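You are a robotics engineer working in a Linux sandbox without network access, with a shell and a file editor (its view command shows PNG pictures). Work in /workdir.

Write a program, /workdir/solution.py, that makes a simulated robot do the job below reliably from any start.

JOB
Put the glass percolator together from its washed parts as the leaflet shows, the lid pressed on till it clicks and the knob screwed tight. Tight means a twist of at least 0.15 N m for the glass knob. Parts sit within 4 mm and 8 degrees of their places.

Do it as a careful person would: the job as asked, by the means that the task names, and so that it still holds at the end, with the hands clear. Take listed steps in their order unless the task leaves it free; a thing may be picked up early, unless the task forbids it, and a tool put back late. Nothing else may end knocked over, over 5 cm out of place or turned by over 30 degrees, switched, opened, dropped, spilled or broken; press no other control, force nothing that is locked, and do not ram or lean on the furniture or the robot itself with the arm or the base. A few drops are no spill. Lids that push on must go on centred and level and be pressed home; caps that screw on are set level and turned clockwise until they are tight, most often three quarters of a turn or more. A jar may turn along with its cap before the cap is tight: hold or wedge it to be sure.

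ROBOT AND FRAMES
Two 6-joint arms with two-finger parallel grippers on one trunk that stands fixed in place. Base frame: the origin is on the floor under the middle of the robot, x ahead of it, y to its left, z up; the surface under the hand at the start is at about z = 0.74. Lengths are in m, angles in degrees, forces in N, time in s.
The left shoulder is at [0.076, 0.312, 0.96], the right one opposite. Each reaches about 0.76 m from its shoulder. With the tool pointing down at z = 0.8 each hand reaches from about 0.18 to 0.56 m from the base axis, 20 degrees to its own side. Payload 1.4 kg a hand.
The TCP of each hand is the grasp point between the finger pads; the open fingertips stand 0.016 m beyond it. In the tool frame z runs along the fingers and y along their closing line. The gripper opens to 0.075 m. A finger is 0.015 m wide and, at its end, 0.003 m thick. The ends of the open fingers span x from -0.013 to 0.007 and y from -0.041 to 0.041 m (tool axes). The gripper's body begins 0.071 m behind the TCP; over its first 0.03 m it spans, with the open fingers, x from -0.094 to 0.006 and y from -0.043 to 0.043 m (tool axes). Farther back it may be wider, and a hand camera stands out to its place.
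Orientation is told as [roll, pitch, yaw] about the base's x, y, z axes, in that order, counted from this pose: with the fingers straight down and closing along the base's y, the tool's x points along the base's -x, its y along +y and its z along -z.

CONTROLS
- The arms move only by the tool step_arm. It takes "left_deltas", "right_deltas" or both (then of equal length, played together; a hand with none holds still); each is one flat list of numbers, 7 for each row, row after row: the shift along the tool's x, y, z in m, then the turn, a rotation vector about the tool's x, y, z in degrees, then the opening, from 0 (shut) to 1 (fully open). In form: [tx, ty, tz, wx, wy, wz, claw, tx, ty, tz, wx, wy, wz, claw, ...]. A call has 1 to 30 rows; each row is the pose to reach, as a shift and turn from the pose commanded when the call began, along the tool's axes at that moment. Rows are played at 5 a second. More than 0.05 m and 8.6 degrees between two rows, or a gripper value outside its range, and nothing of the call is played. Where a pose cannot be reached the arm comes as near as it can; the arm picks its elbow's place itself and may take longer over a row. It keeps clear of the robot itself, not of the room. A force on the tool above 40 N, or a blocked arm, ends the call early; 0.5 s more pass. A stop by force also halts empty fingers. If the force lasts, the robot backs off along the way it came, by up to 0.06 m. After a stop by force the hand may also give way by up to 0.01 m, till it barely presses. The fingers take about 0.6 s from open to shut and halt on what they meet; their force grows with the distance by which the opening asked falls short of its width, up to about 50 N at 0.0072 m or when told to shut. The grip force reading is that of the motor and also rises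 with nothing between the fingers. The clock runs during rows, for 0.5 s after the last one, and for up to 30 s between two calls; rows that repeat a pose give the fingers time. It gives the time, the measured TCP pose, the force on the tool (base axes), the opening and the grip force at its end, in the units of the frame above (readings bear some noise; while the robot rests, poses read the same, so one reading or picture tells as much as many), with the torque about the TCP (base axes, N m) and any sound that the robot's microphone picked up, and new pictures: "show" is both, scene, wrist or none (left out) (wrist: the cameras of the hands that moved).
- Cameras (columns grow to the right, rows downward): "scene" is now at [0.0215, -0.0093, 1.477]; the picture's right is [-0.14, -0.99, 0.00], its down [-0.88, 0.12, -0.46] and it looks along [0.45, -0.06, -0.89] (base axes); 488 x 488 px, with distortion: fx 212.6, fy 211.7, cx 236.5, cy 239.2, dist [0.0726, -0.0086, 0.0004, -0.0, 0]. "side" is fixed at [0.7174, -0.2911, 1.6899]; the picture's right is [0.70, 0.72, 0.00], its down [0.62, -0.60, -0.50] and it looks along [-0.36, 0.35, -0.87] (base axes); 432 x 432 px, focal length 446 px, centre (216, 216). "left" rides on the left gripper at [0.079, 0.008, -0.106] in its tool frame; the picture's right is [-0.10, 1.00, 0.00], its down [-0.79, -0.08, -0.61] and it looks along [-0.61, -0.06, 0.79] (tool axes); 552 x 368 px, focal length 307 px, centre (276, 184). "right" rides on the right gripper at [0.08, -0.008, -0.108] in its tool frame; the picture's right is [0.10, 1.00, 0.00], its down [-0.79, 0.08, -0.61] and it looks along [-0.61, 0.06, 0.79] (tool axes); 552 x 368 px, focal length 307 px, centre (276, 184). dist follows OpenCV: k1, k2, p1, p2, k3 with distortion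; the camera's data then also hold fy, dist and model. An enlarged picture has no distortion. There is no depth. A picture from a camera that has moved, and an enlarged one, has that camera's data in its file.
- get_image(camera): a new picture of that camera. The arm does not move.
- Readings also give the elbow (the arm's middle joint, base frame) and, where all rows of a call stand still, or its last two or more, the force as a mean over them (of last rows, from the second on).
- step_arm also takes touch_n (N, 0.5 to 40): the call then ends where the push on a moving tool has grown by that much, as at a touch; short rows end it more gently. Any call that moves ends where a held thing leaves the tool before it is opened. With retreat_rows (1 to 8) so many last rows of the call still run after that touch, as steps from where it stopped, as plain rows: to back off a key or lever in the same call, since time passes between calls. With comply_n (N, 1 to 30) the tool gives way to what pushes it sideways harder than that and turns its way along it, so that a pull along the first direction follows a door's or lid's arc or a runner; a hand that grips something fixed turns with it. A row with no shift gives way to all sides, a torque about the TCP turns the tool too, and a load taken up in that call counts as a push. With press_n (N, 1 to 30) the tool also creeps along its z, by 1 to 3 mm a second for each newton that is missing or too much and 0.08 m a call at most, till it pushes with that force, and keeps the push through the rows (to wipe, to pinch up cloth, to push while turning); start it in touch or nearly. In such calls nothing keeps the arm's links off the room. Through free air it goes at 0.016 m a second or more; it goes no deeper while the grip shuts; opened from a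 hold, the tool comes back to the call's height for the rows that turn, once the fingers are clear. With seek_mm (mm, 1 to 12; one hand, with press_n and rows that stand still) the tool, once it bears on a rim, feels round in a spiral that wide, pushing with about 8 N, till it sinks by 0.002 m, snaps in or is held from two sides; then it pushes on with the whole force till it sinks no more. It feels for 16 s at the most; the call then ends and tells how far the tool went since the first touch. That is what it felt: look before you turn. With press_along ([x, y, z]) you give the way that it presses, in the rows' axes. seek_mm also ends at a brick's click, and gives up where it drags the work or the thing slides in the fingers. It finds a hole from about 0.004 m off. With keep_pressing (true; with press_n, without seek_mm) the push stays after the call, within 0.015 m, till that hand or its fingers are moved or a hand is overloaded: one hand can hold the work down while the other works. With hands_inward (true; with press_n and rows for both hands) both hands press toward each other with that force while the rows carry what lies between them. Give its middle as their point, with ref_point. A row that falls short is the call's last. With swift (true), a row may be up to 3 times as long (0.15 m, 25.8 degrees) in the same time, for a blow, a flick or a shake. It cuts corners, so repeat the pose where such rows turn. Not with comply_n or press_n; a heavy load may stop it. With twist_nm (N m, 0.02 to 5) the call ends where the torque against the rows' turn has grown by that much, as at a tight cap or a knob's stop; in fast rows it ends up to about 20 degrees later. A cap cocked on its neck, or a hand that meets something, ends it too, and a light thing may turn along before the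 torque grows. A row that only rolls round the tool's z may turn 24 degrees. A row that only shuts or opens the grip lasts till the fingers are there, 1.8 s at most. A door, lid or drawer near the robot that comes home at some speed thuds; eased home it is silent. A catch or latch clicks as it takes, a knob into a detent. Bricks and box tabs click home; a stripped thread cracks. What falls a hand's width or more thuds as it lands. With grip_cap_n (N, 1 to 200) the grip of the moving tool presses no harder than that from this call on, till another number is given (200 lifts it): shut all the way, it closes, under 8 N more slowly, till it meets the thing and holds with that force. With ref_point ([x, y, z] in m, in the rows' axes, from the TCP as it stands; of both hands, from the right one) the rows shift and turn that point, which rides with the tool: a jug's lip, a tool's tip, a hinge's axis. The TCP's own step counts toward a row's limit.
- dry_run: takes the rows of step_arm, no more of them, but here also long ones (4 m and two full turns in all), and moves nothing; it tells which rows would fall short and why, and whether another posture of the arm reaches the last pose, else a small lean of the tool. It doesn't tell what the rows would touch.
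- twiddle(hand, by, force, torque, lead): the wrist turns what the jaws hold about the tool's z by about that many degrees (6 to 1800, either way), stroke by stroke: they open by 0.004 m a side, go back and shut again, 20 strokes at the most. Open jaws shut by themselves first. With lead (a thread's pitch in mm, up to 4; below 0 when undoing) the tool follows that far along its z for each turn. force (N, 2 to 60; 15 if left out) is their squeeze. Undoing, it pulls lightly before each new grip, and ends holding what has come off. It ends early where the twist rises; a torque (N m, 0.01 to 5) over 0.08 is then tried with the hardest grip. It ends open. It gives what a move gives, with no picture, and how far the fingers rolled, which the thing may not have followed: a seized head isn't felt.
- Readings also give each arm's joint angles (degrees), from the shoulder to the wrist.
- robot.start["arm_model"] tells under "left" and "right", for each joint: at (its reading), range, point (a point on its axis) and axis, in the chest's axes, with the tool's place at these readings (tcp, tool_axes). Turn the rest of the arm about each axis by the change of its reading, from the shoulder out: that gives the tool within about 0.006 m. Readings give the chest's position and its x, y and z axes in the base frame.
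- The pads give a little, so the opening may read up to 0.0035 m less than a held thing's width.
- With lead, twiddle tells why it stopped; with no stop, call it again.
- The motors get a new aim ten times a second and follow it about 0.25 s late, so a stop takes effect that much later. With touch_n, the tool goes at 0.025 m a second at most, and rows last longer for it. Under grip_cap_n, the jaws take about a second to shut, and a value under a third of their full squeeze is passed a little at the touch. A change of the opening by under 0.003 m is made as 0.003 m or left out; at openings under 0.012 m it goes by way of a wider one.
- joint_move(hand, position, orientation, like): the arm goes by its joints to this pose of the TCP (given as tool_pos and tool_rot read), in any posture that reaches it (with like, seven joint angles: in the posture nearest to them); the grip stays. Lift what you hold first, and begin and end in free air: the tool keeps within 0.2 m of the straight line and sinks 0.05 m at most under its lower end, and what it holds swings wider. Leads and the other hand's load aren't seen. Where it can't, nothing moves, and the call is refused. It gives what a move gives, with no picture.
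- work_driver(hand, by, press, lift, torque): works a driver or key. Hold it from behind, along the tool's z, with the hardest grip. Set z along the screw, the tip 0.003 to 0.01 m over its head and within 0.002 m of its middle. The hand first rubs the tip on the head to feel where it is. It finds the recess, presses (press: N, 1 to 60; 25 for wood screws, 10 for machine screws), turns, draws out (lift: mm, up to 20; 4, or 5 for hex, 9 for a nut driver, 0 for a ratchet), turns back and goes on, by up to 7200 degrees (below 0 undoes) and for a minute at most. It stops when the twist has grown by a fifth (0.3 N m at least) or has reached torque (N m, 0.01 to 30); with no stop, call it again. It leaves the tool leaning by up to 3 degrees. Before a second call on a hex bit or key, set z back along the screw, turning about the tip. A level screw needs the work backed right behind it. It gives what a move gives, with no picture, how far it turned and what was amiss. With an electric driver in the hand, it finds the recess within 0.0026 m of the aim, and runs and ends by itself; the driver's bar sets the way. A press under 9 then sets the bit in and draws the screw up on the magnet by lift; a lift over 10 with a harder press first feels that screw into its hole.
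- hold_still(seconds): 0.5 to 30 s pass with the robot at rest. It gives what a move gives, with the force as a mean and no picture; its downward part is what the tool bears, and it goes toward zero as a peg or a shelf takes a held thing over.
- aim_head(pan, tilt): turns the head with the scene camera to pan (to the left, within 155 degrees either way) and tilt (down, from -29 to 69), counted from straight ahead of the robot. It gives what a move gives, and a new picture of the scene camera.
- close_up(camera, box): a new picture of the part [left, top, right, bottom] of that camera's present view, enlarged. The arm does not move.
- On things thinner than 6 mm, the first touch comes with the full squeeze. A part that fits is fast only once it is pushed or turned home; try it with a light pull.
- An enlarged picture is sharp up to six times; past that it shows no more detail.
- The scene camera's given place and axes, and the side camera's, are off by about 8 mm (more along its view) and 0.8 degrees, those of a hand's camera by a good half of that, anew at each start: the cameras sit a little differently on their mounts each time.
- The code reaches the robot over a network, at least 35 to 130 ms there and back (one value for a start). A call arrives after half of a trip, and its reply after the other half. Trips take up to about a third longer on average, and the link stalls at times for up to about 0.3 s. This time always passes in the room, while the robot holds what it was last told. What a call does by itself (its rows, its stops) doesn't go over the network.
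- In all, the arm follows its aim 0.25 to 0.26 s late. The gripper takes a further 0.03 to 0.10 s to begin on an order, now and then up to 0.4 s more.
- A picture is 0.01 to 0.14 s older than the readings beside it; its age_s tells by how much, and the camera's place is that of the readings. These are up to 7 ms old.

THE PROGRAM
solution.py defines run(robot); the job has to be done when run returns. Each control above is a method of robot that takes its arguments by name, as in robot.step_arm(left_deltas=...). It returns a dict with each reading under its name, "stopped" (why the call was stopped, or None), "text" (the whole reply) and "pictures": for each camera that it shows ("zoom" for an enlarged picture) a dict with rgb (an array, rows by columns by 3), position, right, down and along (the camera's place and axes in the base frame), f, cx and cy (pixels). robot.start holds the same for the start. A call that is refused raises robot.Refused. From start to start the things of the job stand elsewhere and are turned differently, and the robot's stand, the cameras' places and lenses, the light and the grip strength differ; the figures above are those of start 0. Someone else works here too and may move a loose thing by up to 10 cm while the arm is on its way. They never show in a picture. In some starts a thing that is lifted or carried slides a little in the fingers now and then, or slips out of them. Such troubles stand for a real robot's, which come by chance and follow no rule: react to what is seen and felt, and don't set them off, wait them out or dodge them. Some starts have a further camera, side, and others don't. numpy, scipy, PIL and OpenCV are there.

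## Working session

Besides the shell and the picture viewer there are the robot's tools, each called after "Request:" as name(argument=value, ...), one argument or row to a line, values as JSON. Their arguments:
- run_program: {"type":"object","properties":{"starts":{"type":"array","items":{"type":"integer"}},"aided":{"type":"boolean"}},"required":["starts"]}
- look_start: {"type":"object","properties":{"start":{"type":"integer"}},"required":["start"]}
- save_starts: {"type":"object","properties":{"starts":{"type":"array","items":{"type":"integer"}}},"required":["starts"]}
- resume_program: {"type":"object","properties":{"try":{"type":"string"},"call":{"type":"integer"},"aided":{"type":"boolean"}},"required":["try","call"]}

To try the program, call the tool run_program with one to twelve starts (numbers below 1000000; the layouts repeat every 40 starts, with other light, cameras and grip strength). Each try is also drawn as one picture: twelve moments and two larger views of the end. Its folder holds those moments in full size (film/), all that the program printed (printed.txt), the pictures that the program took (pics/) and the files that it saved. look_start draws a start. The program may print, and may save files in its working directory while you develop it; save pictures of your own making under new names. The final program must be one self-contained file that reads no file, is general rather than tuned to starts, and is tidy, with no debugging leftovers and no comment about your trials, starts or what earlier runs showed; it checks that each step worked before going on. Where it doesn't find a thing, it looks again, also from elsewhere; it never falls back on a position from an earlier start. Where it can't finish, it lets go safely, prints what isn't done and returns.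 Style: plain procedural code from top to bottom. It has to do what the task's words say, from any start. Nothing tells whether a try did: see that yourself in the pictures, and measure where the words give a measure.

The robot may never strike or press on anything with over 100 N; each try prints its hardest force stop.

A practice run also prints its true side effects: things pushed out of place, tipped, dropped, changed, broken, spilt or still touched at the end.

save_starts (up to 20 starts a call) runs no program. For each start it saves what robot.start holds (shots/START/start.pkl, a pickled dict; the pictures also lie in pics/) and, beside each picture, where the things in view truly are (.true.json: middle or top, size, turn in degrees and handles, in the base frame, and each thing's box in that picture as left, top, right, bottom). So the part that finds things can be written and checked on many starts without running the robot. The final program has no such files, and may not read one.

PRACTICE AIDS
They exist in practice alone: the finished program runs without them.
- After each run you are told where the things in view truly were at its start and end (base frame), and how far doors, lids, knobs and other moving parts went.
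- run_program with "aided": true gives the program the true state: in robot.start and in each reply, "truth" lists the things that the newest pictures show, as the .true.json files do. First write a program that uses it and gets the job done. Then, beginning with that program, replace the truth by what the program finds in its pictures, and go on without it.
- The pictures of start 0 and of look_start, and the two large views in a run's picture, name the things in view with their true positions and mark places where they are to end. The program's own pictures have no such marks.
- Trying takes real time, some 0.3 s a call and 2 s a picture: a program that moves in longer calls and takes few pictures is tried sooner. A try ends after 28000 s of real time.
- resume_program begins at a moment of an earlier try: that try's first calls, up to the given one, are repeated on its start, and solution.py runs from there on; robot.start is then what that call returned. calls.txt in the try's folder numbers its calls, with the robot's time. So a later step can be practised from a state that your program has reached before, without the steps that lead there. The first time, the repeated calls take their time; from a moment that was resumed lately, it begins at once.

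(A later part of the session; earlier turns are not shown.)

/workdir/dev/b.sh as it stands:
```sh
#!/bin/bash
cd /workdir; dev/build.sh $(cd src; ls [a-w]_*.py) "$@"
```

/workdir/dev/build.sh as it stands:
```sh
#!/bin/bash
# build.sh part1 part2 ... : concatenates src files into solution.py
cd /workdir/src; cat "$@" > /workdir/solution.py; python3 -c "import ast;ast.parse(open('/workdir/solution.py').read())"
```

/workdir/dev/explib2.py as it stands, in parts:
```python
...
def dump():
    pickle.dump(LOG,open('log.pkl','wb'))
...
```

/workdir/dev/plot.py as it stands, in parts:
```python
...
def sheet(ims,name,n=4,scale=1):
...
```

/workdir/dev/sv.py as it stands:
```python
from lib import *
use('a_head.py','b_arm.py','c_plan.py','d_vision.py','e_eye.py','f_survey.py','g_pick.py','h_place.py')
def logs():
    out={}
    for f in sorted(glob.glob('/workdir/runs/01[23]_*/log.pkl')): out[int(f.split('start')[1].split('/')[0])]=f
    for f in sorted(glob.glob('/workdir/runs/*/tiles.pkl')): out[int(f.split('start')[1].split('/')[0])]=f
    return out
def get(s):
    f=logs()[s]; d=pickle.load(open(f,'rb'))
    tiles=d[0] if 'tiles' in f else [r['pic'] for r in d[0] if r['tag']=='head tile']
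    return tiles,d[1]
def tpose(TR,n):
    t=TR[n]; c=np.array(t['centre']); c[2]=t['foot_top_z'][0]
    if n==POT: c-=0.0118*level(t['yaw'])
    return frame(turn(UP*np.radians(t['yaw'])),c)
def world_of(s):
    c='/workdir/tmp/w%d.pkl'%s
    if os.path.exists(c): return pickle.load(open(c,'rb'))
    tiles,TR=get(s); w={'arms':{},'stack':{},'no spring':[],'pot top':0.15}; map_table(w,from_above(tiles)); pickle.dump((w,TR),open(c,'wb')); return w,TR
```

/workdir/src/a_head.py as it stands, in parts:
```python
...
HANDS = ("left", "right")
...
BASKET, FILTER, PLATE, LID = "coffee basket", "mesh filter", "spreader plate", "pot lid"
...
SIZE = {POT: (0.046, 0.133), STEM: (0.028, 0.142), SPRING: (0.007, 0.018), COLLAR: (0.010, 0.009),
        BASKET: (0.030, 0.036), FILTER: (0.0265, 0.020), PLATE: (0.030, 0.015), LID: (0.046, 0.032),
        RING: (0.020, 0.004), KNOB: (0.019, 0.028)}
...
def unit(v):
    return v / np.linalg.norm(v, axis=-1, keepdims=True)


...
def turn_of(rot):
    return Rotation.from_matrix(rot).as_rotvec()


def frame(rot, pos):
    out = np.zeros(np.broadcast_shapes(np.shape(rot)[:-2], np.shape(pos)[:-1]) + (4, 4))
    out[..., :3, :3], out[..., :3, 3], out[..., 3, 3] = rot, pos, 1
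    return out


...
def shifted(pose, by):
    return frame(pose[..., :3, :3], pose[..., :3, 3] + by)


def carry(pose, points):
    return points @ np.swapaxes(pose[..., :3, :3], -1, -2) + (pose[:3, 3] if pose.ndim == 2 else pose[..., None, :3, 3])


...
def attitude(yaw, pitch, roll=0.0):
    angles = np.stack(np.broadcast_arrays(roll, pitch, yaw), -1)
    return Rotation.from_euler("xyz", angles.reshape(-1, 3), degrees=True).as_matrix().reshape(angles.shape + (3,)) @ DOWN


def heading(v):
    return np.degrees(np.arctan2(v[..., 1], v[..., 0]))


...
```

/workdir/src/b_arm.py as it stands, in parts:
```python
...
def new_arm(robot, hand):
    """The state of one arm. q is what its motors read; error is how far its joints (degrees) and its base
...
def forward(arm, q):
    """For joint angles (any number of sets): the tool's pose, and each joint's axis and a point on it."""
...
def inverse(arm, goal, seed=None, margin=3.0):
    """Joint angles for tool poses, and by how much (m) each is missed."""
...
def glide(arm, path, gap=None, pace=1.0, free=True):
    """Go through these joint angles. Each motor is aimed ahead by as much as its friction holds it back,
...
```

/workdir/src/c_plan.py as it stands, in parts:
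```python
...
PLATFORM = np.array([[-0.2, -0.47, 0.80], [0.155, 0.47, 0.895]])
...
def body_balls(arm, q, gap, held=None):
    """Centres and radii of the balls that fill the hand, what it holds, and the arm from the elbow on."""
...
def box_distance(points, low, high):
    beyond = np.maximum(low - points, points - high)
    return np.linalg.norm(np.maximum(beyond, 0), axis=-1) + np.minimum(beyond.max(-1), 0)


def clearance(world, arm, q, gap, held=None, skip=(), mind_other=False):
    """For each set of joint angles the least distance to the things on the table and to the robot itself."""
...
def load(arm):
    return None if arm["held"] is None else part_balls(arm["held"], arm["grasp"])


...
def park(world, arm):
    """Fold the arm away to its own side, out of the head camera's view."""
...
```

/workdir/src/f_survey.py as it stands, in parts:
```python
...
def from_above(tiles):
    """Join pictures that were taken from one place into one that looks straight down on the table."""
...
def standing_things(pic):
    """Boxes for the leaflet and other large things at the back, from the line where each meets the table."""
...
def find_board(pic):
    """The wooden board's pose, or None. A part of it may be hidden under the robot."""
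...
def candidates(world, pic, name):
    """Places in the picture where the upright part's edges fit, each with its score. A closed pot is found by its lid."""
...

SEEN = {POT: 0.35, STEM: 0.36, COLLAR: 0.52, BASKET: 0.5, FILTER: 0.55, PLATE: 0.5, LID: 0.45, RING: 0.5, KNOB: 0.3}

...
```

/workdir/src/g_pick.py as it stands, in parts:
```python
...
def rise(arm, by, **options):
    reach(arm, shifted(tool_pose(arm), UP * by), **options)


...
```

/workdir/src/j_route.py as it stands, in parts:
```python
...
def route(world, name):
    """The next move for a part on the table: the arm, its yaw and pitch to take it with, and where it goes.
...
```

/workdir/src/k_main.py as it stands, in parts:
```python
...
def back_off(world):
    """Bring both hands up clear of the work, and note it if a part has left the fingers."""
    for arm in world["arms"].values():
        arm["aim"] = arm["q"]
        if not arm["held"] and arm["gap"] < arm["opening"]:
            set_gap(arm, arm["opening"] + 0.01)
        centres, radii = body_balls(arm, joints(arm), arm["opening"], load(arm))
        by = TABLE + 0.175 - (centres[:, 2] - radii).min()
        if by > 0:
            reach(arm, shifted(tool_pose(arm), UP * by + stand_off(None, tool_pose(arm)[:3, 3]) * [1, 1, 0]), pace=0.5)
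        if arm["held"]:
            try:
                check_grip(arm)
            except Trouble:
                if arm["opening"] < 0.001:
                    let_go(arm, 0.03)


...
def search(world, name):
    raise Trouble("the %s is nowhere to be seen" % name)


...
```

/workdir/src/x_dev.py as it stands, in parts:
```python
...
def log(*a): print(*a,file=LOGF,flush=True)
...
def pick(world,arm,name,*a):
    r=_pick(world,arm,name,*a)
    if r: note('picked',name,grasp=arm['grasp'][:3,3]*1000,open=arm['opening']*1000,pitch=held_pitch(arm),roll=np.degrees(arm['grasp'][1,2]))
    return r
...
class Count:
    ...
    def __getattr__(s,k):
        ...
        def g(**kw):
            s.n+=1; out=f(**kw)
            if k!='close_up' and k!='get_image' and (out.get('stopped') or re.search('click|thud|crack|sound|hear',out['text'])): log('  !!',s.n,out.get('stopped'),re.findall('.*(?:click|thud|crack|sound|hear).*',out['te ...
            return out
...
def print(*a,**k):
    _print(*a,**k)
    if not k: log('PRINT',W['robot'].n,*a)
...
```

View /workdir/tmp/a.png

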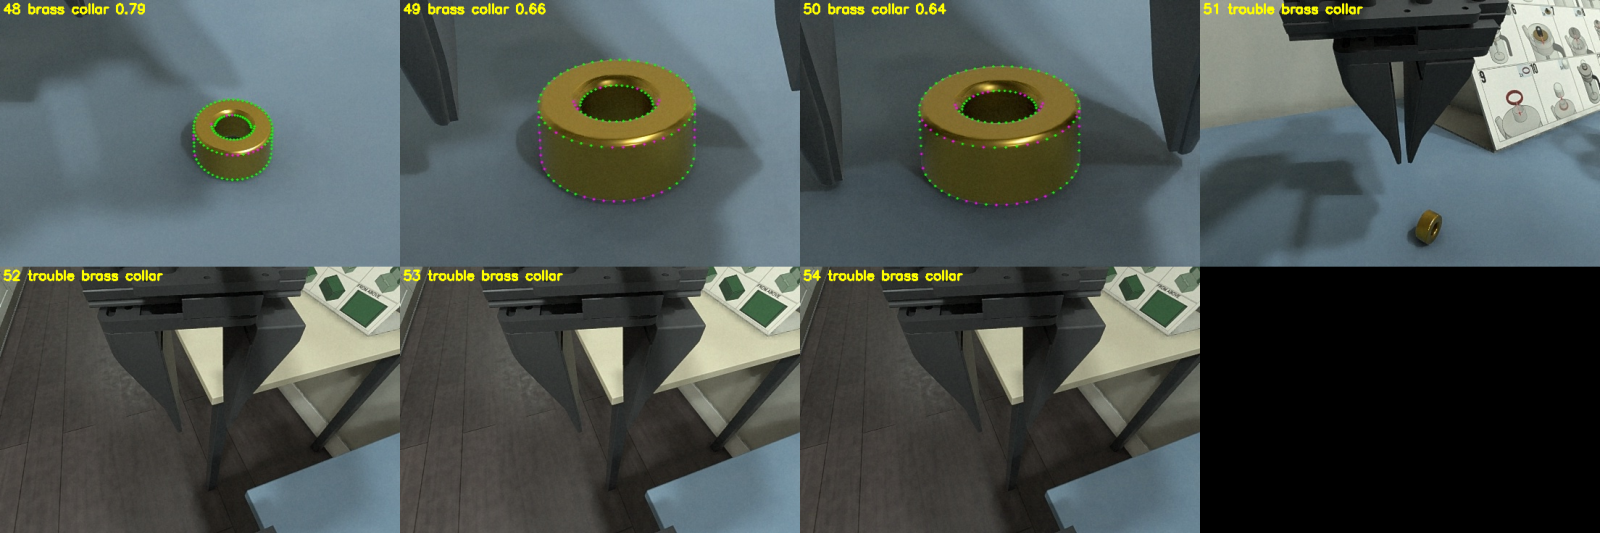

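```bash
cd /workdir; rm -rf src_ctx4; cp -r src src_ctx4
python3 - <<'E'
import re
def sub(f,a,b,n=1):
    s=open('src/'+f).read(); assert s.count(a)>=1,(f,a); open('src/'+f,'w').write(s.replace(a,b) if n==0 else s.replace(a,b,n))
sub('k_main.py','''        arm["aim"] = arm["q"]\n''','')
sub('x_dev.py',"re.search('click|thud|crack|sound|hear',out['text'])): log('  !!',s.n,out.get('stopped'),re.findall('.*(?:click|thud|crack|sound|hear).*',out['text']))","re.search('click|thud|crack|sound|hear|reach',out['text'])): log('  !!',s.n,out.get('stopped'),re.findall('.*(?:click|thud|crack|sound|hear|reach).*',out['text']))")
E
cat > src/y_t.py <<'E'
def job(world):
    W['name']=LID
    arm,yaw,pitch,goal=route(world,LID)
    try: pick(world,arm,LID,yaw,pitch)
    except Trouble as e: print(e); log(arm['reply']['text'])
    log('q',arm['q'],'aim',arm['aim'],'sag',arm['sag'])
    r=world['robot']
    for d in ([0,0,0.3,0,0,0,1],[0.2,0,0,0,0,0,1],[0,0,-0.05,0,0,0,1, 0,0,-0.1,0,0,0,1, 0,0.2,-0.1,0,0,0,1]):
        o=r.dry_run(**{arm['hand']+'_deltas':d}); log({k:v for k,v in o.items() if k in ('text','stopped')},list(o))
    rise(arm,0.1)
    log('q',arm['q'],'aim',arm['aim'])
    rep=arm['reply']; h=arm['hand']
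    o=r.joint_move(hand=h,position=rep[h+'_tool_pos'],orientation=rep[h+'_tool_rot'],like=rep[h+'_joint angles']); log(rep[h+'_tool_pos'],rep[h+'_tool_rot'],rep[h+'_joint angles'],o['text'])
    log(arm['limits'])
E
dev/b.sh x_dev.py y_t.py
```

```text
(no output)
```

Request:
run_program(
  starts=[8],
  aided=true,
)

```text
start 8: the program crashed; ended at 22 s after 21 calls; force stops 0; side effects: none; picture: runs/031_start8/film.png
truly, at the start (base frame, m): percolator pot middle [0.405, -0.186, 0.806], turned 128.0 degrees; pump stem middle [0.368, -0.015, 0.811], turned 109.0 degrees; basket spring middle [0.346, 0.291, 0.749], turned 111.0 degrees; brass collar middle [0.539, 0.216, 0.744], turned 89.0 degrees; coffee basket middle [0.422, -0.355, 0.758], turned -87.0 degrees; mesh filter middle [0.259, -0.147, 0.75], turned 49.0 degrees; spreader plate middle [0.478, 0.212, 0.748], turned 159.0 degrees; sealing ring middle [0.355, 0.074, 0.762], turned -84.0 degrees; pot lid middle [0.23, -0.345, 0.756], turned -6.0 degrees; glass knob middle [0.335, -0.522, 0.754], turned 118.0 degrees; draining board middle [0.35, 0.124, 0.75], turned -84.0 degrees
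truly, at the end (base frame, m): percolator pot middle [0.405, -0.186, 0.806], turned 128.0 degrees; pump stem middle [0.368, -0.015, 0.811], turned 109.0 degrees; basket spring middle [0.346, 0.291, 0.749], turned 111.0 degrees; brass collar middle [0.539, 0.216, 0.744], turned 89.0 degrees; coffee basket middle [0.422, -0.355, 0.758], turned -87.0 degrees; mesh filter middle [0.259, -0.147, 0.75], turned 49.0 degrees; spreader plate middle [0.478, 0.212, 0.748], turned 159.0 degrees; sealing ring middle [0.355, 0.074, 0.762], turned -84.0 degrees; pot lid middle [0.23, -0.345, 0.756], turned -6.0 degrees; glass knob middle [0.335, -0.522, 0.754], turned 118.0 degrees
Traceback (most recent call last):
  File "solution.py", line 1794, in run
    try: job(world)
         ~~~^^^^^^^
  File "solution.py", line 1802, in job
    arm,yaw,pitch,goal=route(world,LID)
                       ~~~~~^^^^^^^^^^^
  File "solution.py", line 1585, in route
    pose, places = world["parts"][name], place_costs(world, name)
                   ~~~~~~~~~~~~~~^^^^^^
KeyError: 'pot lid'
```

```bash
cd /workdir; cat runs/031_start8/log.txt | cut -c1-400; grep survey runs/030_start8/log.txt | cut -c1-300; cat dev/o2.py dev/o5.py dev/lib.py
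```

```text
mount 0.86
mount 0.9
survey {'pot': [-5.0, 16.0, 0.0], 'stem': [-2.0, 14.0, 0.0], 'spring': [2.0, 12.0, 0.0], 'collar': [-4.0, 10.0, 0.0], 'basket': [-5.0, 22.0, 0.0], 'filter': [-1.0, 17.0, 0.0], 'plate': [-3.0, 11.0, 0.0], 'ring': [-1.0, 12.0, 0.0], 'knob': [-4.0, 25.0, 0.0]}
left err [ 0.    0.02  0.02  0.16 -0.01  0.    0.   -0.94 -0.87 -0.13 -8.42] kick [0.52 1.6  1.   1.3  1.15 0.92 0.52 1.6  1.   1.3  1.15 0.92]
right err [ 0.    0.02  0.02  0.16 -0.01  0.   -0.   -0.94 -0.87  0.13 -8.42] kick [0.52 1.6  1.   1.3  1.15 0.92 0.52 1.6  1.   1.3  1.15 0.92]
survey {'pot': [-5.0, 16.0, 0.0], 'stem': [-2.0, 14.0, 0.0], 'spring': [4.0, 13.0, 0.0], 'collar': [-4.0, 10.0, 0.0], 'basket': [-5.0, 22.0, 0.0], 'filter': [-1.0, 16.0, 0.0], 'plate': [-3.0, 11.0, 0.0], 'lid': [0.0, 22.0, 0.0], 'ring': [-1.0, 12.0, 0.0], 'knob': [-4.0, 25.0, 0.0]}
survey {'pot': [-4.0, 17.0, 0.0], 'basket': [-5.0, 22.0, 0.0], 'filter': [-1.0, 16.0, 0.0], 'plate': [-3.0, 11.0, 0.0], 'lid': [0.0, 22.0, 0.0], 'ring': [-1.0, 12.0, 0.0], 'knob': [-4.0, 25.0, 0.0]}
survey {'pot': [-4.0, 17.0, 0.0], 'collar': [1.0, 9.0, 0.0], 'basket': [-5.0, 22.0, 0.0], 'filter': [-1.0, 16.0, 0.0], 'plate': [-3.0, 11.0, 0.0], 'lid': [0.0, 22.0, 0.0], 'ring': [-1.0, 12.0, 0.0], 'knob': [-4.0, 25.0, 0.0]}
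survey {'pot': [-5.0, 17.0, 0.0], 'lid': [0.0, 22.0, 0.0], 'ring': [-1.0, 12.0, 0.0], 'knob': [-4.0, 25.0, 0.0]}
survey {'pot': [-5.0, 17.0, 0.0], 'lid': [0.0, 22.0, 0.0], 'ring': [-1.0, 12.0, 0.0], 'knob': [-4.0, 25.0, 0.0]}
survey {'pot': [-5.0, 17.0, 0.0], 'lid': [-1.0, 21.0, 0.0], 'ring': [-1.0, 12.0, 0.0], 'knob': [-4.0, 25.0, 0.0]}
survey {'pot': [-5.0, 17.0, 0.0], 'lid': [-1.0, 21.0, 0.0], 'ring': [-1.0, 12.0, 0.0], 'knob': [-4.0, 25.0, 0.0]}
survey {'pot': [-5.0, 17.0, 0.0], 'lid': [-1.0, 21.0, 0.0], 'ring': [-1.0, 12.0, 0.0], 'knob': [-4.0, 25.0, 0.0]}
survey {'pot': [-5.0, 17.0, 0.0], 'lid': [-1.0, 22.0, 0.0], 'ring': [-1.0, 12.0, 0.0], 'knob': [-4.0, 25.0, 0.0]}
from sv import *
ims=[]
for s in map(int,sys.argv[1:]):
    t=time.time(); tiles,TR=get(s); p=from_above(tiles); print(s,[round(t['f']) for t in tiles],time.time()-t); ims.append(p['rgb'])
sheet(ims,'/workdir/tmp/a.png',2,0.48)
from sv import *
os.system('rm -f /workdir/tmp/w*.pkl')
for s in (list(map(int,sys.argv[1:])) or logs()):
    t=time.time(); w,TR=world_of(s); f=w['parts']
    d={n:(f[n]-tpose(TR,n))[:3,3]*1000 for n in f}; med=np.median(list(d.values()),0); tb=tpose(TR,'draining board'); b=w['board']
    print('%2d'%s,'%.0fs'%(time.time()-t),len(w['boxes']),len(w['spots']),'missing',[n for n in SIZE if n not in f],'med',med[:2].round(),'off',{n.split()[1]:(v-med).round() for n,v in d.items() if np.abs(v-med).max()>9},'h %d'%((heading(f[POT][:3,0])-TR[POT]['yaw']+180)%360-180),None if b is None else (((b-tb)[:2,3]*1000-med[:2]).round(),round((heading(b[:3,0])-heading(tb[:3,0])+90)%180-90)))
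import sys,pickle,glob,types,time,json,os,re
sys.path.insert(0,'/workdir/dev')
from plot import *
def use(*files):
    g=sys._getframe(1).f_globals
    for f in files: exec(compile(open('/workdir/src/'+f).read(),f,'exec'),g)
np.set_printoptions(precision=2,suppress=True,linewidth=220)
```

```bash
cd /workdir; cat > dev/o6.py <<'E'
from sv import *
tiles,TR=pickle.load(open(sys.argv[1],'rb')); p=from_above(tiles)
w={'arms':{},'stack':{},'no spring':[]}; w['boxes']=standing_things(p); w['board']=find_board(p); w['parts']={}
for n in sys.argv[2:]:
    n=[x for x in SIZE if n in x][0]
    print(n,[(round(s,2),(1000*(a-tpose(TR,n)[:3,3])).round()) for s,a in candidates(w,p,n)][:4])
im=p['rgb'].copy(); im[~p['table']]//=2
sheet([im],'/workdir/tmp/a.png',1,0.7)
E
python3 dev/o6.py runs/030_start8/tiles.pkl lid; python3 dev/o6.py runs/031_start8/tiles.pkl lid
```

```text
pot lid [(np.float64(0.46), array([ 0., 22.,  0.])), (np.float64(0.21), array([115., 430.,  12.])), (np.float64(0.29), array([249., 133.,   0.])), (np.float64(0.28), array([237., 138.,   0.]))]
pot lid [(np.float64(0.44), array([ 0., 22.,  0.])), (np.float64(0.21), array([116., 431.,  12.])), (np.float64(0.29), array([250., 133.,   0.])), (np.float64(0.29), array([237., 138.,   0.]))]
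```

View /workdir/tmp/a.png

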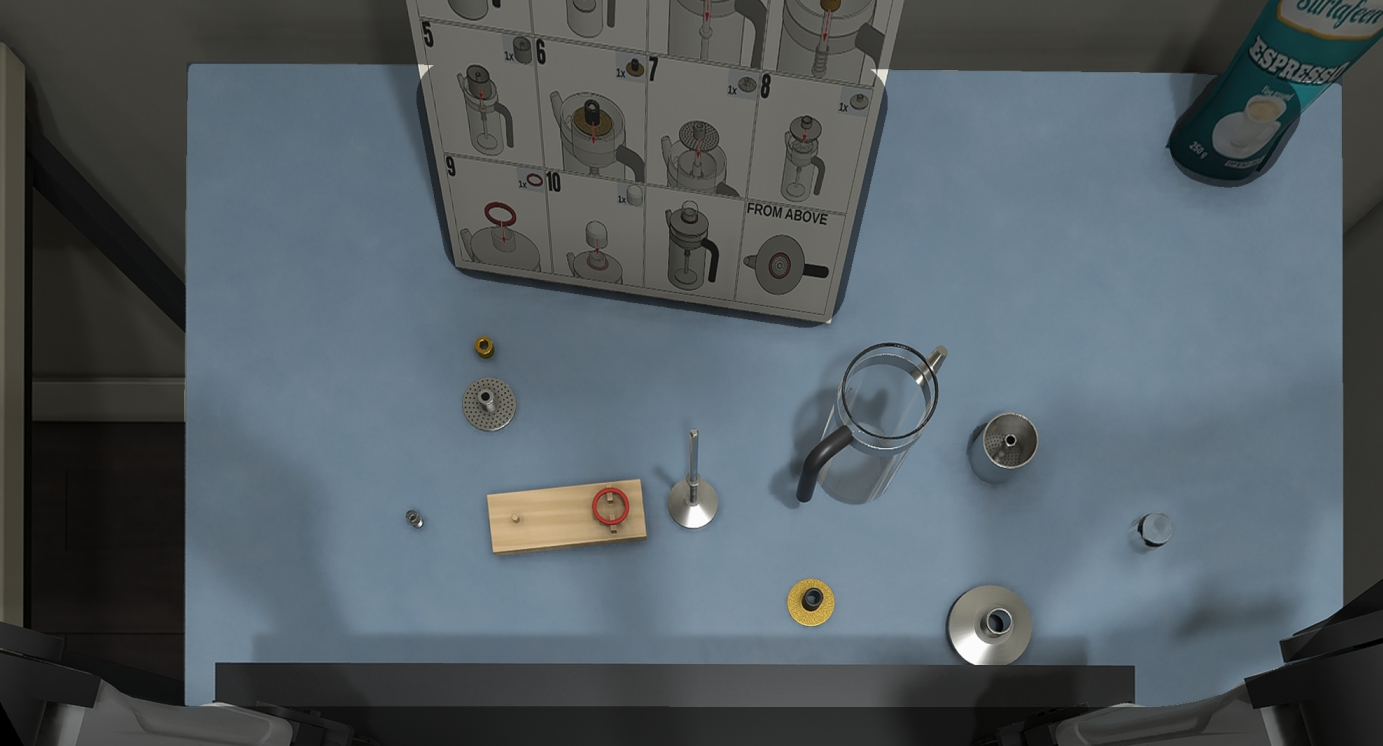

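```bash
cd /workdir; sed -i 's/PLATE: 0.5, LID: 0.45, RING: 0.5, KNOB: 0.3}/PLATE: 0.5, LID: 0.37, RING: 0.5, KNOB: 0.3}/' src/f_survey.py; dev/b.sh x_dev.py y_t.py
```

```text
(no output)
```

Request:
run_program(
  starts=[8],
  aided=true,
)

```text
start 8: the program ran to its end; ended at 49 s after 31 calls; force stops 0; side effects: none; picture: runs/032_start8/film.png
truly, at the start (base frame, m): percolator pot middle [0.405, -0.186, 0.806], turned 128.0 degrees; pump stem middle [0.368, -0.015, 0.811], turned 109.0 degrees; basket spring middle [0.346, 0.291, 0.749], turned 111.0 degrees; brass collar middle [0.539, 0.216, 0.744], turned 89.0 degrees; coffee basket middle [0.422, -0.355, 0.758], turned -87.0 degrees; mesh filter middle [0.259, -0.147, 0.75], turned 49.0 degrees; spreader plate middle [0.478, 0.212, 0.748], turned 159.0 degrees; sealing ring middle [0.355, 0.074, 0.762], turned -84.0 degrees; pot lid middle [0.23, -0.345, 0.756], turned -6.0 degrees; glass knob middle [0.335, -0.522, 0.754], turned 118.0 degrees; draining board middle [0.35, 0.124, 0.75], turned -84.0 degrees
truly, at the end (base frame, m): percolator pot middle [0.405, -0.186, 0.806], turned 128.0 degrees; pump stem middle [0.368, -0.015, 0.811], turned 109.0 degrees; basket spring middle [0.346, 0.291, 0.749], turned 111.0 degrees; brass collar middle [0.539, 0.216, 0.744], turned 89.0 degrees; coffee basket middle [0.422, -0.355, 0.758], turned -87.0 degrees; mesh filter middle [0.259, -0.147, 0.75], turned 49.0 degrees; spreader plate middle [0.478, 0.212, 0.748], turned 159.0 degrees; sealing ring middle [0.355, 0.074, 0.762], turned -84.0 degrees; pot lid middle [0.23, -0.345, 0.756], turned -6.0 degrees; glass knob middle [0.335, -0.522, 0.754], turned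 118.0 degrees
the left arm stopped: out of reach
```

```bash
cd /workdir; cat runs/032_start8/log.txt | cut -c1-900
```

```text
mount 0.86
mount 0.9
survey {'pot': [-5.0, 17.0, 0.0], 'stem': [-2.0, 14.0, 0.0], 'spring': [4.0, 13.0, 0.0], 'collar': [-4.0, 10.0, 0.0], 'basket': [-5.0, 22.0, 0.0], 'filter': [-1.0, 17.0, 0.0], 'plate': [-3.0, 11.0, 0.0], 'lid': [-1.0, 22.0, 0.0], 'ring': [-1.0, 13.0, 0.0], 'knob': [-4.0, 25.0, 0.0]}
  21 route lid cost=2.77 left=1.0 yaw=-74.86 pitch=-40.0 goal=0.0
   look pot lid s0.69 d [ -0.7  -26.12   5.67] tilt [0.82 1.02]
  !! 26 None ["left hand out of reach, approached as far as the arm can: row 7 (row 7: the arm would meet the robot's body; short by 0.01 m and 2.0 degrees)"]
PRINT 26 the left arm stopped: out of reach
clock: 45.4
left_tool_pos: [0.2317, -0.3306, 0.802]
left_tool_rot: [-2.0, -39.9, -72.9]
left_contact_force: [-0.2, 2.9, 1.2]
left_torque: [-0.05, 0.0, -0.07]
left_finger_gap: 0.0478
left_finger_force: 0.0
left_joint angles: [74.4, 82.3, 0.0, 17.2, 40.6, 88.9, 1.2]
left_elbow: [0.1361, 0.0289, 0.995]
left hand out of reach, approached as far as the arm can: row 7 (row 7: the arm would meet the robot's body; short by 0.01 m and 2.0 degrees)
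right_tool_pos: [0.1137, -0.4932, 0.9983]
right_tool_rot: [-0.9, -0.2, -75.0]
right_contact_force: [0.1, 1.2, -0.3]
right_torque: [0.0, 0.02, -0.03]
right_finger_gap: 0.0602
right_finger_force: 0.1
right_joint angles: [-74.0, -6.1, 0.0, 106.1, 79.8, 90.9, 1.0]
right_elbow: [0.0579, -0.2922, 1.223]
left joints allow a turn about the tool's z of: [20.0, -10.0]
chest position: [0.0001, 0.0001, 0.9599]
chest axes: [[1.0, 0.0, 0.0], [0.0, 1.0, 0.0], [0.0, 0.0, 1.0]]
head pan, tilt: [0.1, 60.1]
q [74.42 82.26 17.19 40.61 88.9   1.2 ] aim [74.42 82.26 17.19 40.61 88.9   1.2 ] sag [-0.01  0.15 -0.01  0.    0.   -0.04]
  !! 27 None ['left hand would fall short: row 1 (row 1: the arm is stretched; short by 0.298 m and 0.0 degrees; no clear posture reaches the last pose from here)']
{'stopped': None, 'text': 'left hand would fall short: row 1 (row 1: the arm is stretched; short by 0.298 m and 0.0 degrees; no clear posture reaches the last pose from here)'} ['stopped', 'text', 'left hand would fall short', 'truth', 'pictures']
  !! 28 None ["left hand would fall short: row 1 (row 1: the arm would meet the robot's body; short by 0.17 m and 0.0 degrees; no clear posture reaches the last pose from here; it does with the tool turned by [-7.0, 22.0, -19.0] degrees about the base axes)"]
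{'stopped': None, 'text': "left hand would fall short: row 1 (row 1: the arm would meet the robot's body; short by 0.17 m and 0.0 degrees; no clear posture reaches the last pose from here; it does with the tool turned by [-7.0, 22.0, -19.0] degrees about the base axes)"} ['stopped', 'text', 'left hand would fall short', 'truth', 'pictures']
  !! 29 None ['every row is in reach']
{'stopped': None, 'text': 'every row is in reach'} ['stopped', 'text', 'every row is in reach', 'truth', 'pictures']
q [74.32 73.42 21.19 49.97 88.89  1.3 ] aim [74.21 76.   13.96 53.97 88.79  1.04]
[0.225, -0.3032, 0.8541] [-2.0, -35.4, -72.7] [74.3, 73.4, 0.0, 21.2, 50.0, 88.9, 1.3] clock: 48.9
left_tool_pos: [0.2261, -0.3062, 0.8634]
left_tool_rot: [-2.3, -36.5, -72.4]
left_contact_force: [-0.7, 2.2, -0.4]
left_torque: [-0.07, 0.0, -0.05]
left_finger_gap: 0.0478
left_finger_force: 0.1
left_joint angles: [74.2, 73.6, 0.0, 19.3, 50.6, 88.8, 1.5]
left_elbow: [0.134, 0.037, 1.035]
right_tool_pos: [0.1137, -0.4933, 0.9983]
right_tool_rot: [-0.9, -0.2, -75.0]
right_contact_force: [-0.1, 0.1, 0.1]
right_torque: [-0.04, -0.05, 0.02]
right_finger_gap: 0.0602
right_finger_force: 0.1
right_joint angles: [-74.1, -6.1, 0.0, 106.1, 79.8, 90.9, 1.0]
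right_elbow: [0.0579, -0.2922, 1.223]
chest position: [0.0001, 0.0001, 0.9599]
chest axes: [[1.0, 0.0, 0.0], [0.0, 1.0, 0.0], [0.0, 0.0, 1.0]]
head pan, tilt: [0.1, 60.1]
[[-148.  -88.    2.  -88.    2. -118.]
 [ 173.  118.  175.   88.  178.  118.]]
left err [  0.23   0.06   0.03   1.14  -0.16  -1.43   0.05  -1.18   2.38  18.12 -10.67] kick [0.52 1.6  1.   1.3  1.15 0.92 0.52 1.6  1.   1.3  1.15 0.92]
right err [ 0.    0.02  0.02  0.16 -0.01  0.   -0.   -0.94 -0.87  0.13 -8.42] kick [0.52 1.6  1.   1.3  1.15 0.92 0.52 1.6  1.   1.3  1.15 0.92]
```

```bash
cd /workdir; cat > src/y_t.py <<'E'
def run(robot):
    arms={h:new_arm(robot,h) for h in HANDS}
    for h,o in zip(HANDS,HANDS[::-1]): arms[h]['other']=arms[o]
    world={'robot':robot,'arms':arms,'parts':{},'boxes':[],'board':None,'stack':{},'no spring':[]}; W['world']=world
    for a in arms.values(): park(world,a)
    arm=arms['right']; rng=np.random.default_rng(0); out=[]
    glide(arm,inverse(arm,frame(attitude(0,-10),[0.42,-0.25,0.98]))[0][None],0.04)
    while len(out)<700:
        at=np.array([rng.uniform(0.14,0.27),rng.uniform(-0.6,0.35),rng.choice([0.752,0.752,0.8,0.9])])
        yaw=heading(at-arm['base'])+rng.uniform(-110,110); pitch=rng.uniform(-50,45)
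        goal=frame(attitude(yaw,pitch),at); hub=shifted(goal,[0.13,0,0.03])
        qh,m=inverse(arm,hub)
        if m>1e-4: continue
        qg,m=inverse(arm,goal,qh)
        if m>1e-4 or clearance(world,arm,qh,0.04)<0.02 or clearance(world,arm,qg,0.04)>0.04: continue
        poses=list(forward(arm,np.linspace(arm['aim'],qh,7)[1:])[0])+[goal]
        steps=np.linalg.inv(forward(arm,arm['aim'])[0])@np.array(poses)
        rows=np.c_[steps[:,:3,3],np.degrees(turn_of(steps[:,:3,:3])),np.full(7,0.04/0.075)]
        try: t=robot.dry_run(right_deltas=rows.ravel().tolist())['text']
        except robot.Refused as e: t='REF '+str(e)
        out.append((goal,hub,qg,qh,yaw,pitch,t))
    a={k:v for k,v in arm.items() if k not in('robot','other','reply')}
    pickle.dump((out,a),open('dry.pkl','wb'))
E
dev/b.sh x_dev.py y_t.py
```

```text
(no output)
```

Request:
run_program(
  starts=[8],
  aided=true,
)

```text
start 8: the program ran to its end; ended at 87 s after 704 calls; force stops 0; side effects: none; picture: runs/033_start8/film.png
truly, at the start (base frame, m): percolator pot middle [0.405, -0.186, 0.806], turned 128.0 degrees; pump stem middle [0.368, -0.015, 0.811], turned 109.0 degrees; basket spring middle [0.346, 0.291, 0.749], turned 111.0 degrees; brass collar middle [0.539, 0.216, 0.744], turned 89.0 degrees; coffee basket middle [0.422, -0.355, 0.758], turned -87.0 degrees; mesh filter middle [0.259, -0.147, 0.75], turned 49.0 degrees; spreader plate middle [0.478, 0.212, 0.748], turned 159.0 degrees; sealing ring middle [0.355, 0.074, 0.762], turned -84.0 degrees; pot lid middle [0.23, -0.345, 0.756], turned -6.0 degrees; glass knob middle [0.335, -0.522, 0.754], turned 118.0 degrees; draining board middle [0.35, 0.124, 0.75], turned -84.0 degrees
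truly, at the end (base frame, m): percolator pot middle [0.405, -0.186, 0.806], turned 128.0 degrees; pump stem middle [0.368, -0.015, 0.811], turned 109.0 degrees; basket spring middle [0.346, 0.291, 0.749], turned 111.0 degrees; brass collar middle [0.539, 0.216, 0.744], turned 89.0 degrees; coffee basket middle [0.422, -0.355, 0.758], turned -87.0 degrees; mesh filter middle [0.259, -0.147, 0.75], turned 49.0 degrees; spreader plate middle [0.478, 0.212, 0.748], turned 159.0 degrees; sealing ring middle [0.355, 0.074, 0.762], turned -84.0 degrees; pot lid middle [0.23, -0.345, 0.756], turned -6.0 degrees; glass knob middle [0.335, -0.522, 0.754], turned 118.0 degrees; leaflet middle [0.693, 0.026, 0.873], turned -98.0 degrees; draining board middle [0.35, 0.124, 0.75], turned -84.0 degrees
```

```bash
cd /workdir; cat > dev/dry.py <<'E'
from sv import *
out,arm=pickle.load(open(sorted(glob.glob('/workdir/runs/*/dry.pkl'))[-1],'rb'))
import collections
print(collections.Counter(re.sub(r'[-\d.]+','#',o[-1])[:110] for o in out).most_common(12))
E
python3 dev/dry.py
```

```text
[('every row is in reach', 461), ("right hand would fall short: row # (row #: the arm would meet the robot's body; short by # m and # degrees; no", 237), ("right hand would fall short: row # (row #: the arm would meet the robot's body; short by # m and # degrees; an", 1), ("right hand would fall short: row #, # (row #: the arm can't take that pose from this posture; short by # m and", 1)]
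```

```bash
cd /workdir; cat > dev/dry.py <<'E'
from sv import *
out,arm=pickle.load(open(sorted(glob.glob('/workdir/runs/*/dry.pkl'))[-1],'rb'))
world={'parts':{},'boxes':[],'board':None,'stack':{}}
D=[]
for goal,hub,qg,qh,yaw,pitch,t in out:
    m=re.search(r'short by ([\d.]+) m',t)
    if m and ('body' not in t or 'row 7 (' not in t): continue
    s=float(m.group(1)) if m else 0
    p=shifted(goal,unit(hub[:3,3]-goal[:3,3])*s); q=inverse(arm,p,qg)[0]
    D.append((bool(m),s,p,q,yaw,pitch))
pickle.dump((D,arm),open('/workdir/tmp/dry.pkl','wb'))
import collections
rows=[]
for bad,s,p,q,yaw,pitch in D:
    c,r=body_balls(arm,q,0.04); d=box_distance(c,*PLATFORM)-r; k=d.argmin()
    rows.append((bad,k,d[k]*1000,clearance(world,arm,q,0.04)*1000,*p[:3,3],yaw,pitch,*q))
R=np.array(rows)
for k in np.unique(R[:,1]):
    b=R[(R[:,1]==k)&(R[:,0]==1)][:,2]; g=R[(R[:,1]==k)&(R[:,0]==0)][:,2]
    print(int(k),'bad',len(b),np.percentile(b,[0,25,50,75,100]).round() if len(b) else '','good',len(g),np.percentile(g,[0,10,50]).round() if len(g) else '')
b=R[R[:,0]==1]; print(b[np.argsort(-b[:,2])[:25]].round(2))
print(arm['point'],arm['at'])
E
python3 dev/dry.py
```

```text
0 bad 0  good 5 [-13.  -9.  -0.]
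1 bad 0  good 2 [-11. -11. -11.]
2 bad 8 [ 1. 11. 11. 11. 12.] good 19 [-11. -11.  -9.]
3 bad 3 [ 8.  8.  8. 26. 44.] good 16 [ 2.  8. 15.]
5 bad 0  good 6 [-12.  -9.  -0.]
6 bad 0  good 8 [18. 19. 27.]
8 bad 0  good 2 [12. 13. 16.]
9 bad 4 [10. 11. 12. 12. 13.] good 7 [19. 27. 80.]
11 bad 3 [-6. -4. -2. -1. -0.] good 2 [4. 5. 7.]
12 bad 23 [-22.  -0.   9.  11.  13.] good 30 [-15.  -3.  24.]
13 bad 0  good 5 [-13. -13. -12.]
14 bad 1 [-6. -6. -6. -6. -6.] good 2 [-11. -11. -11.]
15 bad 5 [-7. -4.  1. 10. 33.] good 17 [-11. -11.  10.]
16 bad 1 [9. 9. 9. 9. 9.] good 13 [-3.  1. 25.]
18 bad 0  good 2 [ 7.  9. 15.]
19 bad 1 [-18. -18. -18. -18. -18.] good 5 [-0. 12. 37.]
21 bad 0  good 1 [19. 19. 19.]
22 bad 0  good 8 [ 9. 14. 56.]
25 bad 0  good 3 [-13.  -7.  18.]
26 bad 4 [-22. -13.  -5.   0.   2.] good 9 [ 6.  6. 14.]
27 bad 46 [-1.  5.  7.  8. 11.] good 7 [ 0.  5. 23.]
28 bad 3 [-20. -12.  -4.   0.   4.] good 6 [-5.  6. 42.]
29 bad 3 [-2.  0.  2.  3.  5.] good 3 [24. 28. 46.]
30 bad 3 [-9.  0.  9. 10. 11.] good 28 [-27.  -4.  39.]
31 bad 19 [ 2.  4.  6.  7. 11.] good 32 [-24.   6.  33.]
32 bad 1 [3. 3. 3. 3. 3.] good 0 
35 bad 0  good 2 [10. 10. 12.]
36 bad 92 [-54. -16.   3.   8.  74.] good 215 [-44. -23.  12.]
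37 bad 18 [-15.  -5.  -2.   3.   6.] good 4 [-6.  0. 20.]
40 bad 0  good 2 [40. 42. 46.]
[[  1.    36.    73.99   5.35   0.24  -0.31   0.91  -6.46 -14.93  -4.64 -22.3  138.71  48.66  90.47   1.76]
 [  1.     3.    43.96   1.46   0.21  -0.23   0.9    5.71  -9.82  22.73 -22.9  138.97  54.53  92.86  16.78]
 [  1.    15.    32.61  -3.45   0.2   -0.34   0.9  -20.25   0.49 -17.09 -15.02 135.    60.51  89.97   3.16]
 [  1.    36.    15.94  15.94   0.27  -0.15   0.76 -41.56 -15.22  35.51  19.57 137.84  19.1  104.83  76.61]
 [  1.    36.    15.47  15.47   0.28  -0.09   0.76 -41.31 -17.01  45.79  25.45 126.36  27.29 106.99  86.96]
 [  1.    36.    15.18  15.18   0.31  -0.16   0.77 -32.63 -37.61  43.08  19.19 141.43   8.61 126.26  72.17]
 [  1.    36.    15.17  15.17   0.25  -0.49   0.76 -56.36 -15.64 -44.68  19.12 139.8    5.74  93.13  11.25]
 [  1.    36.    15.05  15.05   0.29  -0.02   0.76 -32.5  -20.72  52.98  34.24 111.64  32.41 110.66  85.17]
 [  1.    36.    14.55  14.55   0.3    0.     0.76 -33.28 -35.86  60.29  41.1  102.11  39.36 125.78  94.4 ]
 [  1.    36.    14.54  14.54   0.27   0.11   0.76 -42.45 -11.94  62.3   55.51  73.57  54.   101.55 105.06]
 [  1.    36.    14.24  14.24   0.3    0.13   0.78 -27.8  -22.59  64.07  60.87  57.61  62.29 112.58  92.02]
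 [  1.    36.    13.95  13.95   0.31  -0.04   0.82 -26.03 -41.6   58.12  25.9  113.21  35.72 131.34  82.19]
 [  1.    12.    12.73  12.73   0.26  -0.05   0.78 137.57  -3.56  57.22  27.34 120.26  31.79  86.49 -80.34]
 [  1.     9.    12.7   12.7    0.19  -0.24   0.76  65.28  36.77  43.97  42.52 125.98  46.34 102.57 -17.36]
 [  1.     2.    11.68  11.68   0.18  -0.27   0.8   10.21  38.09  12.85  35.14 125.24  57.68  88.37   2.07]
 [  1.     9.    11.68  11.68   0.2   -0.01   0.81  53.29   8.35  62.97  38.07  95.76  54.39  88.6    9.58]
 [  1.    12.    11.64  11.64   0.26   0.16   0.77 145.29  -5.42  69.45  64.89  52.63  61.14  84.75 -75.79]
 [  1.    12.    11.62  11.62   0.25  -0.01   0.77 150.57 -16.3   55.88  31.76 113.41  36.19  73.76 -94.88]
 [  1.     2.    11.49  11.49   0.19  -0.36   0.8   23.85  35.65  -1.93  30.5  131.06  51.29 104.68 -21.43]
 [  1.    12.    11.47  11.47   0.24   0.1    0.77 150.46 -24.61  61.8   47.58  85.75  46.06  65.39 -88.53]
 [  1.    36.    11.47  11.47   0.19   0.05   0.81  41.97   8.3   64.98  46.32  81.42  59.9   86.76  22.79]
 [  1.    12.    11.46  11.46   0.26  -0.     0.77 152.75  -5.39  60.35  33.8  110.65  35.77  84.61 -92.41]
 [  1.    12.    11.39  11.39   0.26   0.03   0.76 146.37  -8.7   61.45  39.58 104.49  35.15  81.33 -84.86]
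 [  1.    36.    11.36  11.36   0.32   0.1    0.77 -18.17 -38.95  66.    53.97  76.21  45.11 128.71  82.51]
 [  1.     9.    11.35  11.35   0.2   -0.15   0.76  73.86  23.13  55.7   38.15 118.84  45.09  97.03 -16.79]]
[[ 0.06 -0.3  -0.04]
 [ 0.08 -0.29  0.  ]
 [ 0.09 -0.29  0.26]
 [ 0.32 -0.19  0.29]
 [ 0.36 -0.17  0.22]
 [ 0.32 -0.19  0.18]] [23.05  2.37 95.49 81.46 88.78 22.54]
```

```bash
cd /workdir; cat > dev/dry2.py <<'E'
from sv import *
from scipy.optimize import least_squares
D,arm=pickle.load(open('/workdir/tmp/dry.pkl','rb'))
bad=np.array([d[0] for d in D]); Q=np.array([d[3] for d in D]); C,r=body_balls(arm,Q,0.04); P,_,pts=forward(arm,Q)
def clear(x,each=False):
    c=C.copy(); rr=r.copy()
    c[:,36]=carry(P,x[4:7][None]/1000)[:,0]; rr[36]=x[7]/1000
    rr[:26]+=x[8]/1000; rr[26:32]+=x[9]/1000; rr[32:34]+=x[10]/1000; rr[37:]+=x[11]/1000
    d=box_distance(c,np.array([-0.2,-x[3]/1000,x[1]/1000]),np.array([x[0],x[3],x[2]])/1000)-rr
    aside=np.linalg.norm(c[...,:2]-arm['base'][:2],axis=-1)-x[12]/1000; above=c[...,2]-1.01
    d2=np.hypot(np.maximum(aside,0),np.maximum(above,0))+np.minimum(np.maximum(aside,above),0)-rr
    d=np.minimum(d,d2)*1000
    return d if each else d.min(1)
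x0=np.array([155,800,895,470,80,0,-112,24,0,0,0,0,50.])
def res(x):
    d=clear(x)-10
    return np.r_[np.where(bad,d,np.minimum(d,0)),(x-x0)*0.05]
s=least_squares(res,x0,loss='soft_l1',f_scale=2); print(s.x.round(1))
d=clear(s.x); k=clear(s.x,True).argmin(1)
print(np.percentile(d[bad],[0,5,25,50,75,95,100]).round(1),np.percentile(d[~bad],[0,1,5,10,25]).round(1))
for i in np.argsort(-np.abs(s.fun[:len(D)]))[:22]: print(bad[i],k[i],d[i].round(),P[i,:3,3],round(D[i][4]),round(D[i][5]),C[i,k[i]],Q[i].round())
E
python3 dev/dry2.py
```

```text
[ 154.6  797.8  844.2  426.9   84.9   -8.4 -117.6   17.9    1.7   -3.6   -3.3  -49.2   46.8]
[ 0.8  6.3  8.6 10.1 11.6 13.7 26.6] [-1.6  6.4 12.3 17.2 30.2]
True 31 27.0 [ 0.18 -0.3   0.9 ] 47 -13 [ 0.15 -0.29  0.99] [ -1. -39. 146.  63.  80. -47.]
True 30 23.0 [ 0.18 -0.28  0.9 ] -73 -15 [ 0.15 -0.28  0.99] [  8. -36. 146.  69. 104.  81.]
False 36 -2.0 [ 0.17 -0.31  0.75] -10 16 [ 0.13 -0.3   0.88] [ -8.  23. 148.  25.  89.   2.]
True 36 1.0 [ 0.21 -0.23  0.9 ] 6 -10 [ 0.11 -0.24  1.  ] [ 23. -23. 139.  55.  93.  17.]
True 8 2.0 [0.19 0.06 0.81] 136 -49 [0.17 0.05 0.84] [ 56.  31. 114.  24.  42. -76.]
True 24 17.0 [ 0.18 -0.28  0.9 ] -101 -18 [ 0.14 -0.32  0.96] [ 11. -32. 144.  75. 106. 113.]
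True 36 17.0 [ 0.21 -0.09  0.8 ] 15 -23 [ 0.09 -0.12  0.88] [ 60.   4. 144.  15. 106.  43.]
True 8 3.0 [0.19 0.13 0.81] 145 -49 [0.17 0.12 0.85] [ 61.  44.  89.  40.  42. -81.]
False 36 3.0 [ 0.15 -0.26  0.75] 2 23 [ 0.12 -0.26  0.89] [ 12.  28. 145.  29.  86.   9.]
True 36 3.0 [ 0.2  -0.34  0.9 ] -20 0 [ 0.13 -0.31  1.02] [-17. -15. 135.  61.  90.   3.]
True 8 5.0 [0.2  0.1  0.81] 155 -32 [0.17 0.08 0.85] [ 64.  41.  88.  52.  58. -91.]
True 9 5.0 [0.2  0.12 0.81] 94 -14 [0.17 0.11 0.85] [ 71.  42.  85.  40.  85. -22.]
True 22 15.0 [ 0.21 -0.43  0.76] -75 1 [ 0.18 -0.44  0.8 ] [-47.  17. 144.  20.  90.  27.]
True 27 6.0 [ 0.23 -0.14  0.76] 104 32 [ 0.18 -0.04  0.79] [ 64.  43. 115.  47. 110. -36.]
True 36 6.0 [0.32 0.17 0.77] -10 -46 [0.19 0.2  0.79] [ 71.  68.  52.  51. 135.  77.]
True 36 6.0 [0.32 0.15 0.78] -4 -45 [0.19 0.16 0.8 ] [ 69.  56.  73.  34. 133.  66.]
True 27 14.0 [0.3  0.12 0.81] 160 30 [0.19 0.13 0.84] [ 75.  58.  69.  56. 120. -85.]
True 36 14.0 [ 0.16 -0.3   0.9 ] -26 17 [ 0.12 -0.28  1.03] [-13.  -9. 136.  69.  86.  13.]
True 8 6.0 [0.2  0.   0.81] 103 -26 [0.17 0.02 0.85] [ 61.  15. 129.  17.  73. -40.]
False 2 6.0 [ 0.17 -0.37  0.8 ] 4 29 [ 0.16 -0.34  0.79] [-14.  26. 134.  48.  99. -16.]
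False 12 6.0 [0.23 0.01 0.75] 127 -30 [0.18 0.03 0.84] [ 55.  32. 121.  17.  62. -70.]
True 22 14.0 [ 0.2  -0.13  0.81] -43 -11 [ 0.18 -0.15  0.85] [ 47.   2. 143.  35. 101.  89.]
```

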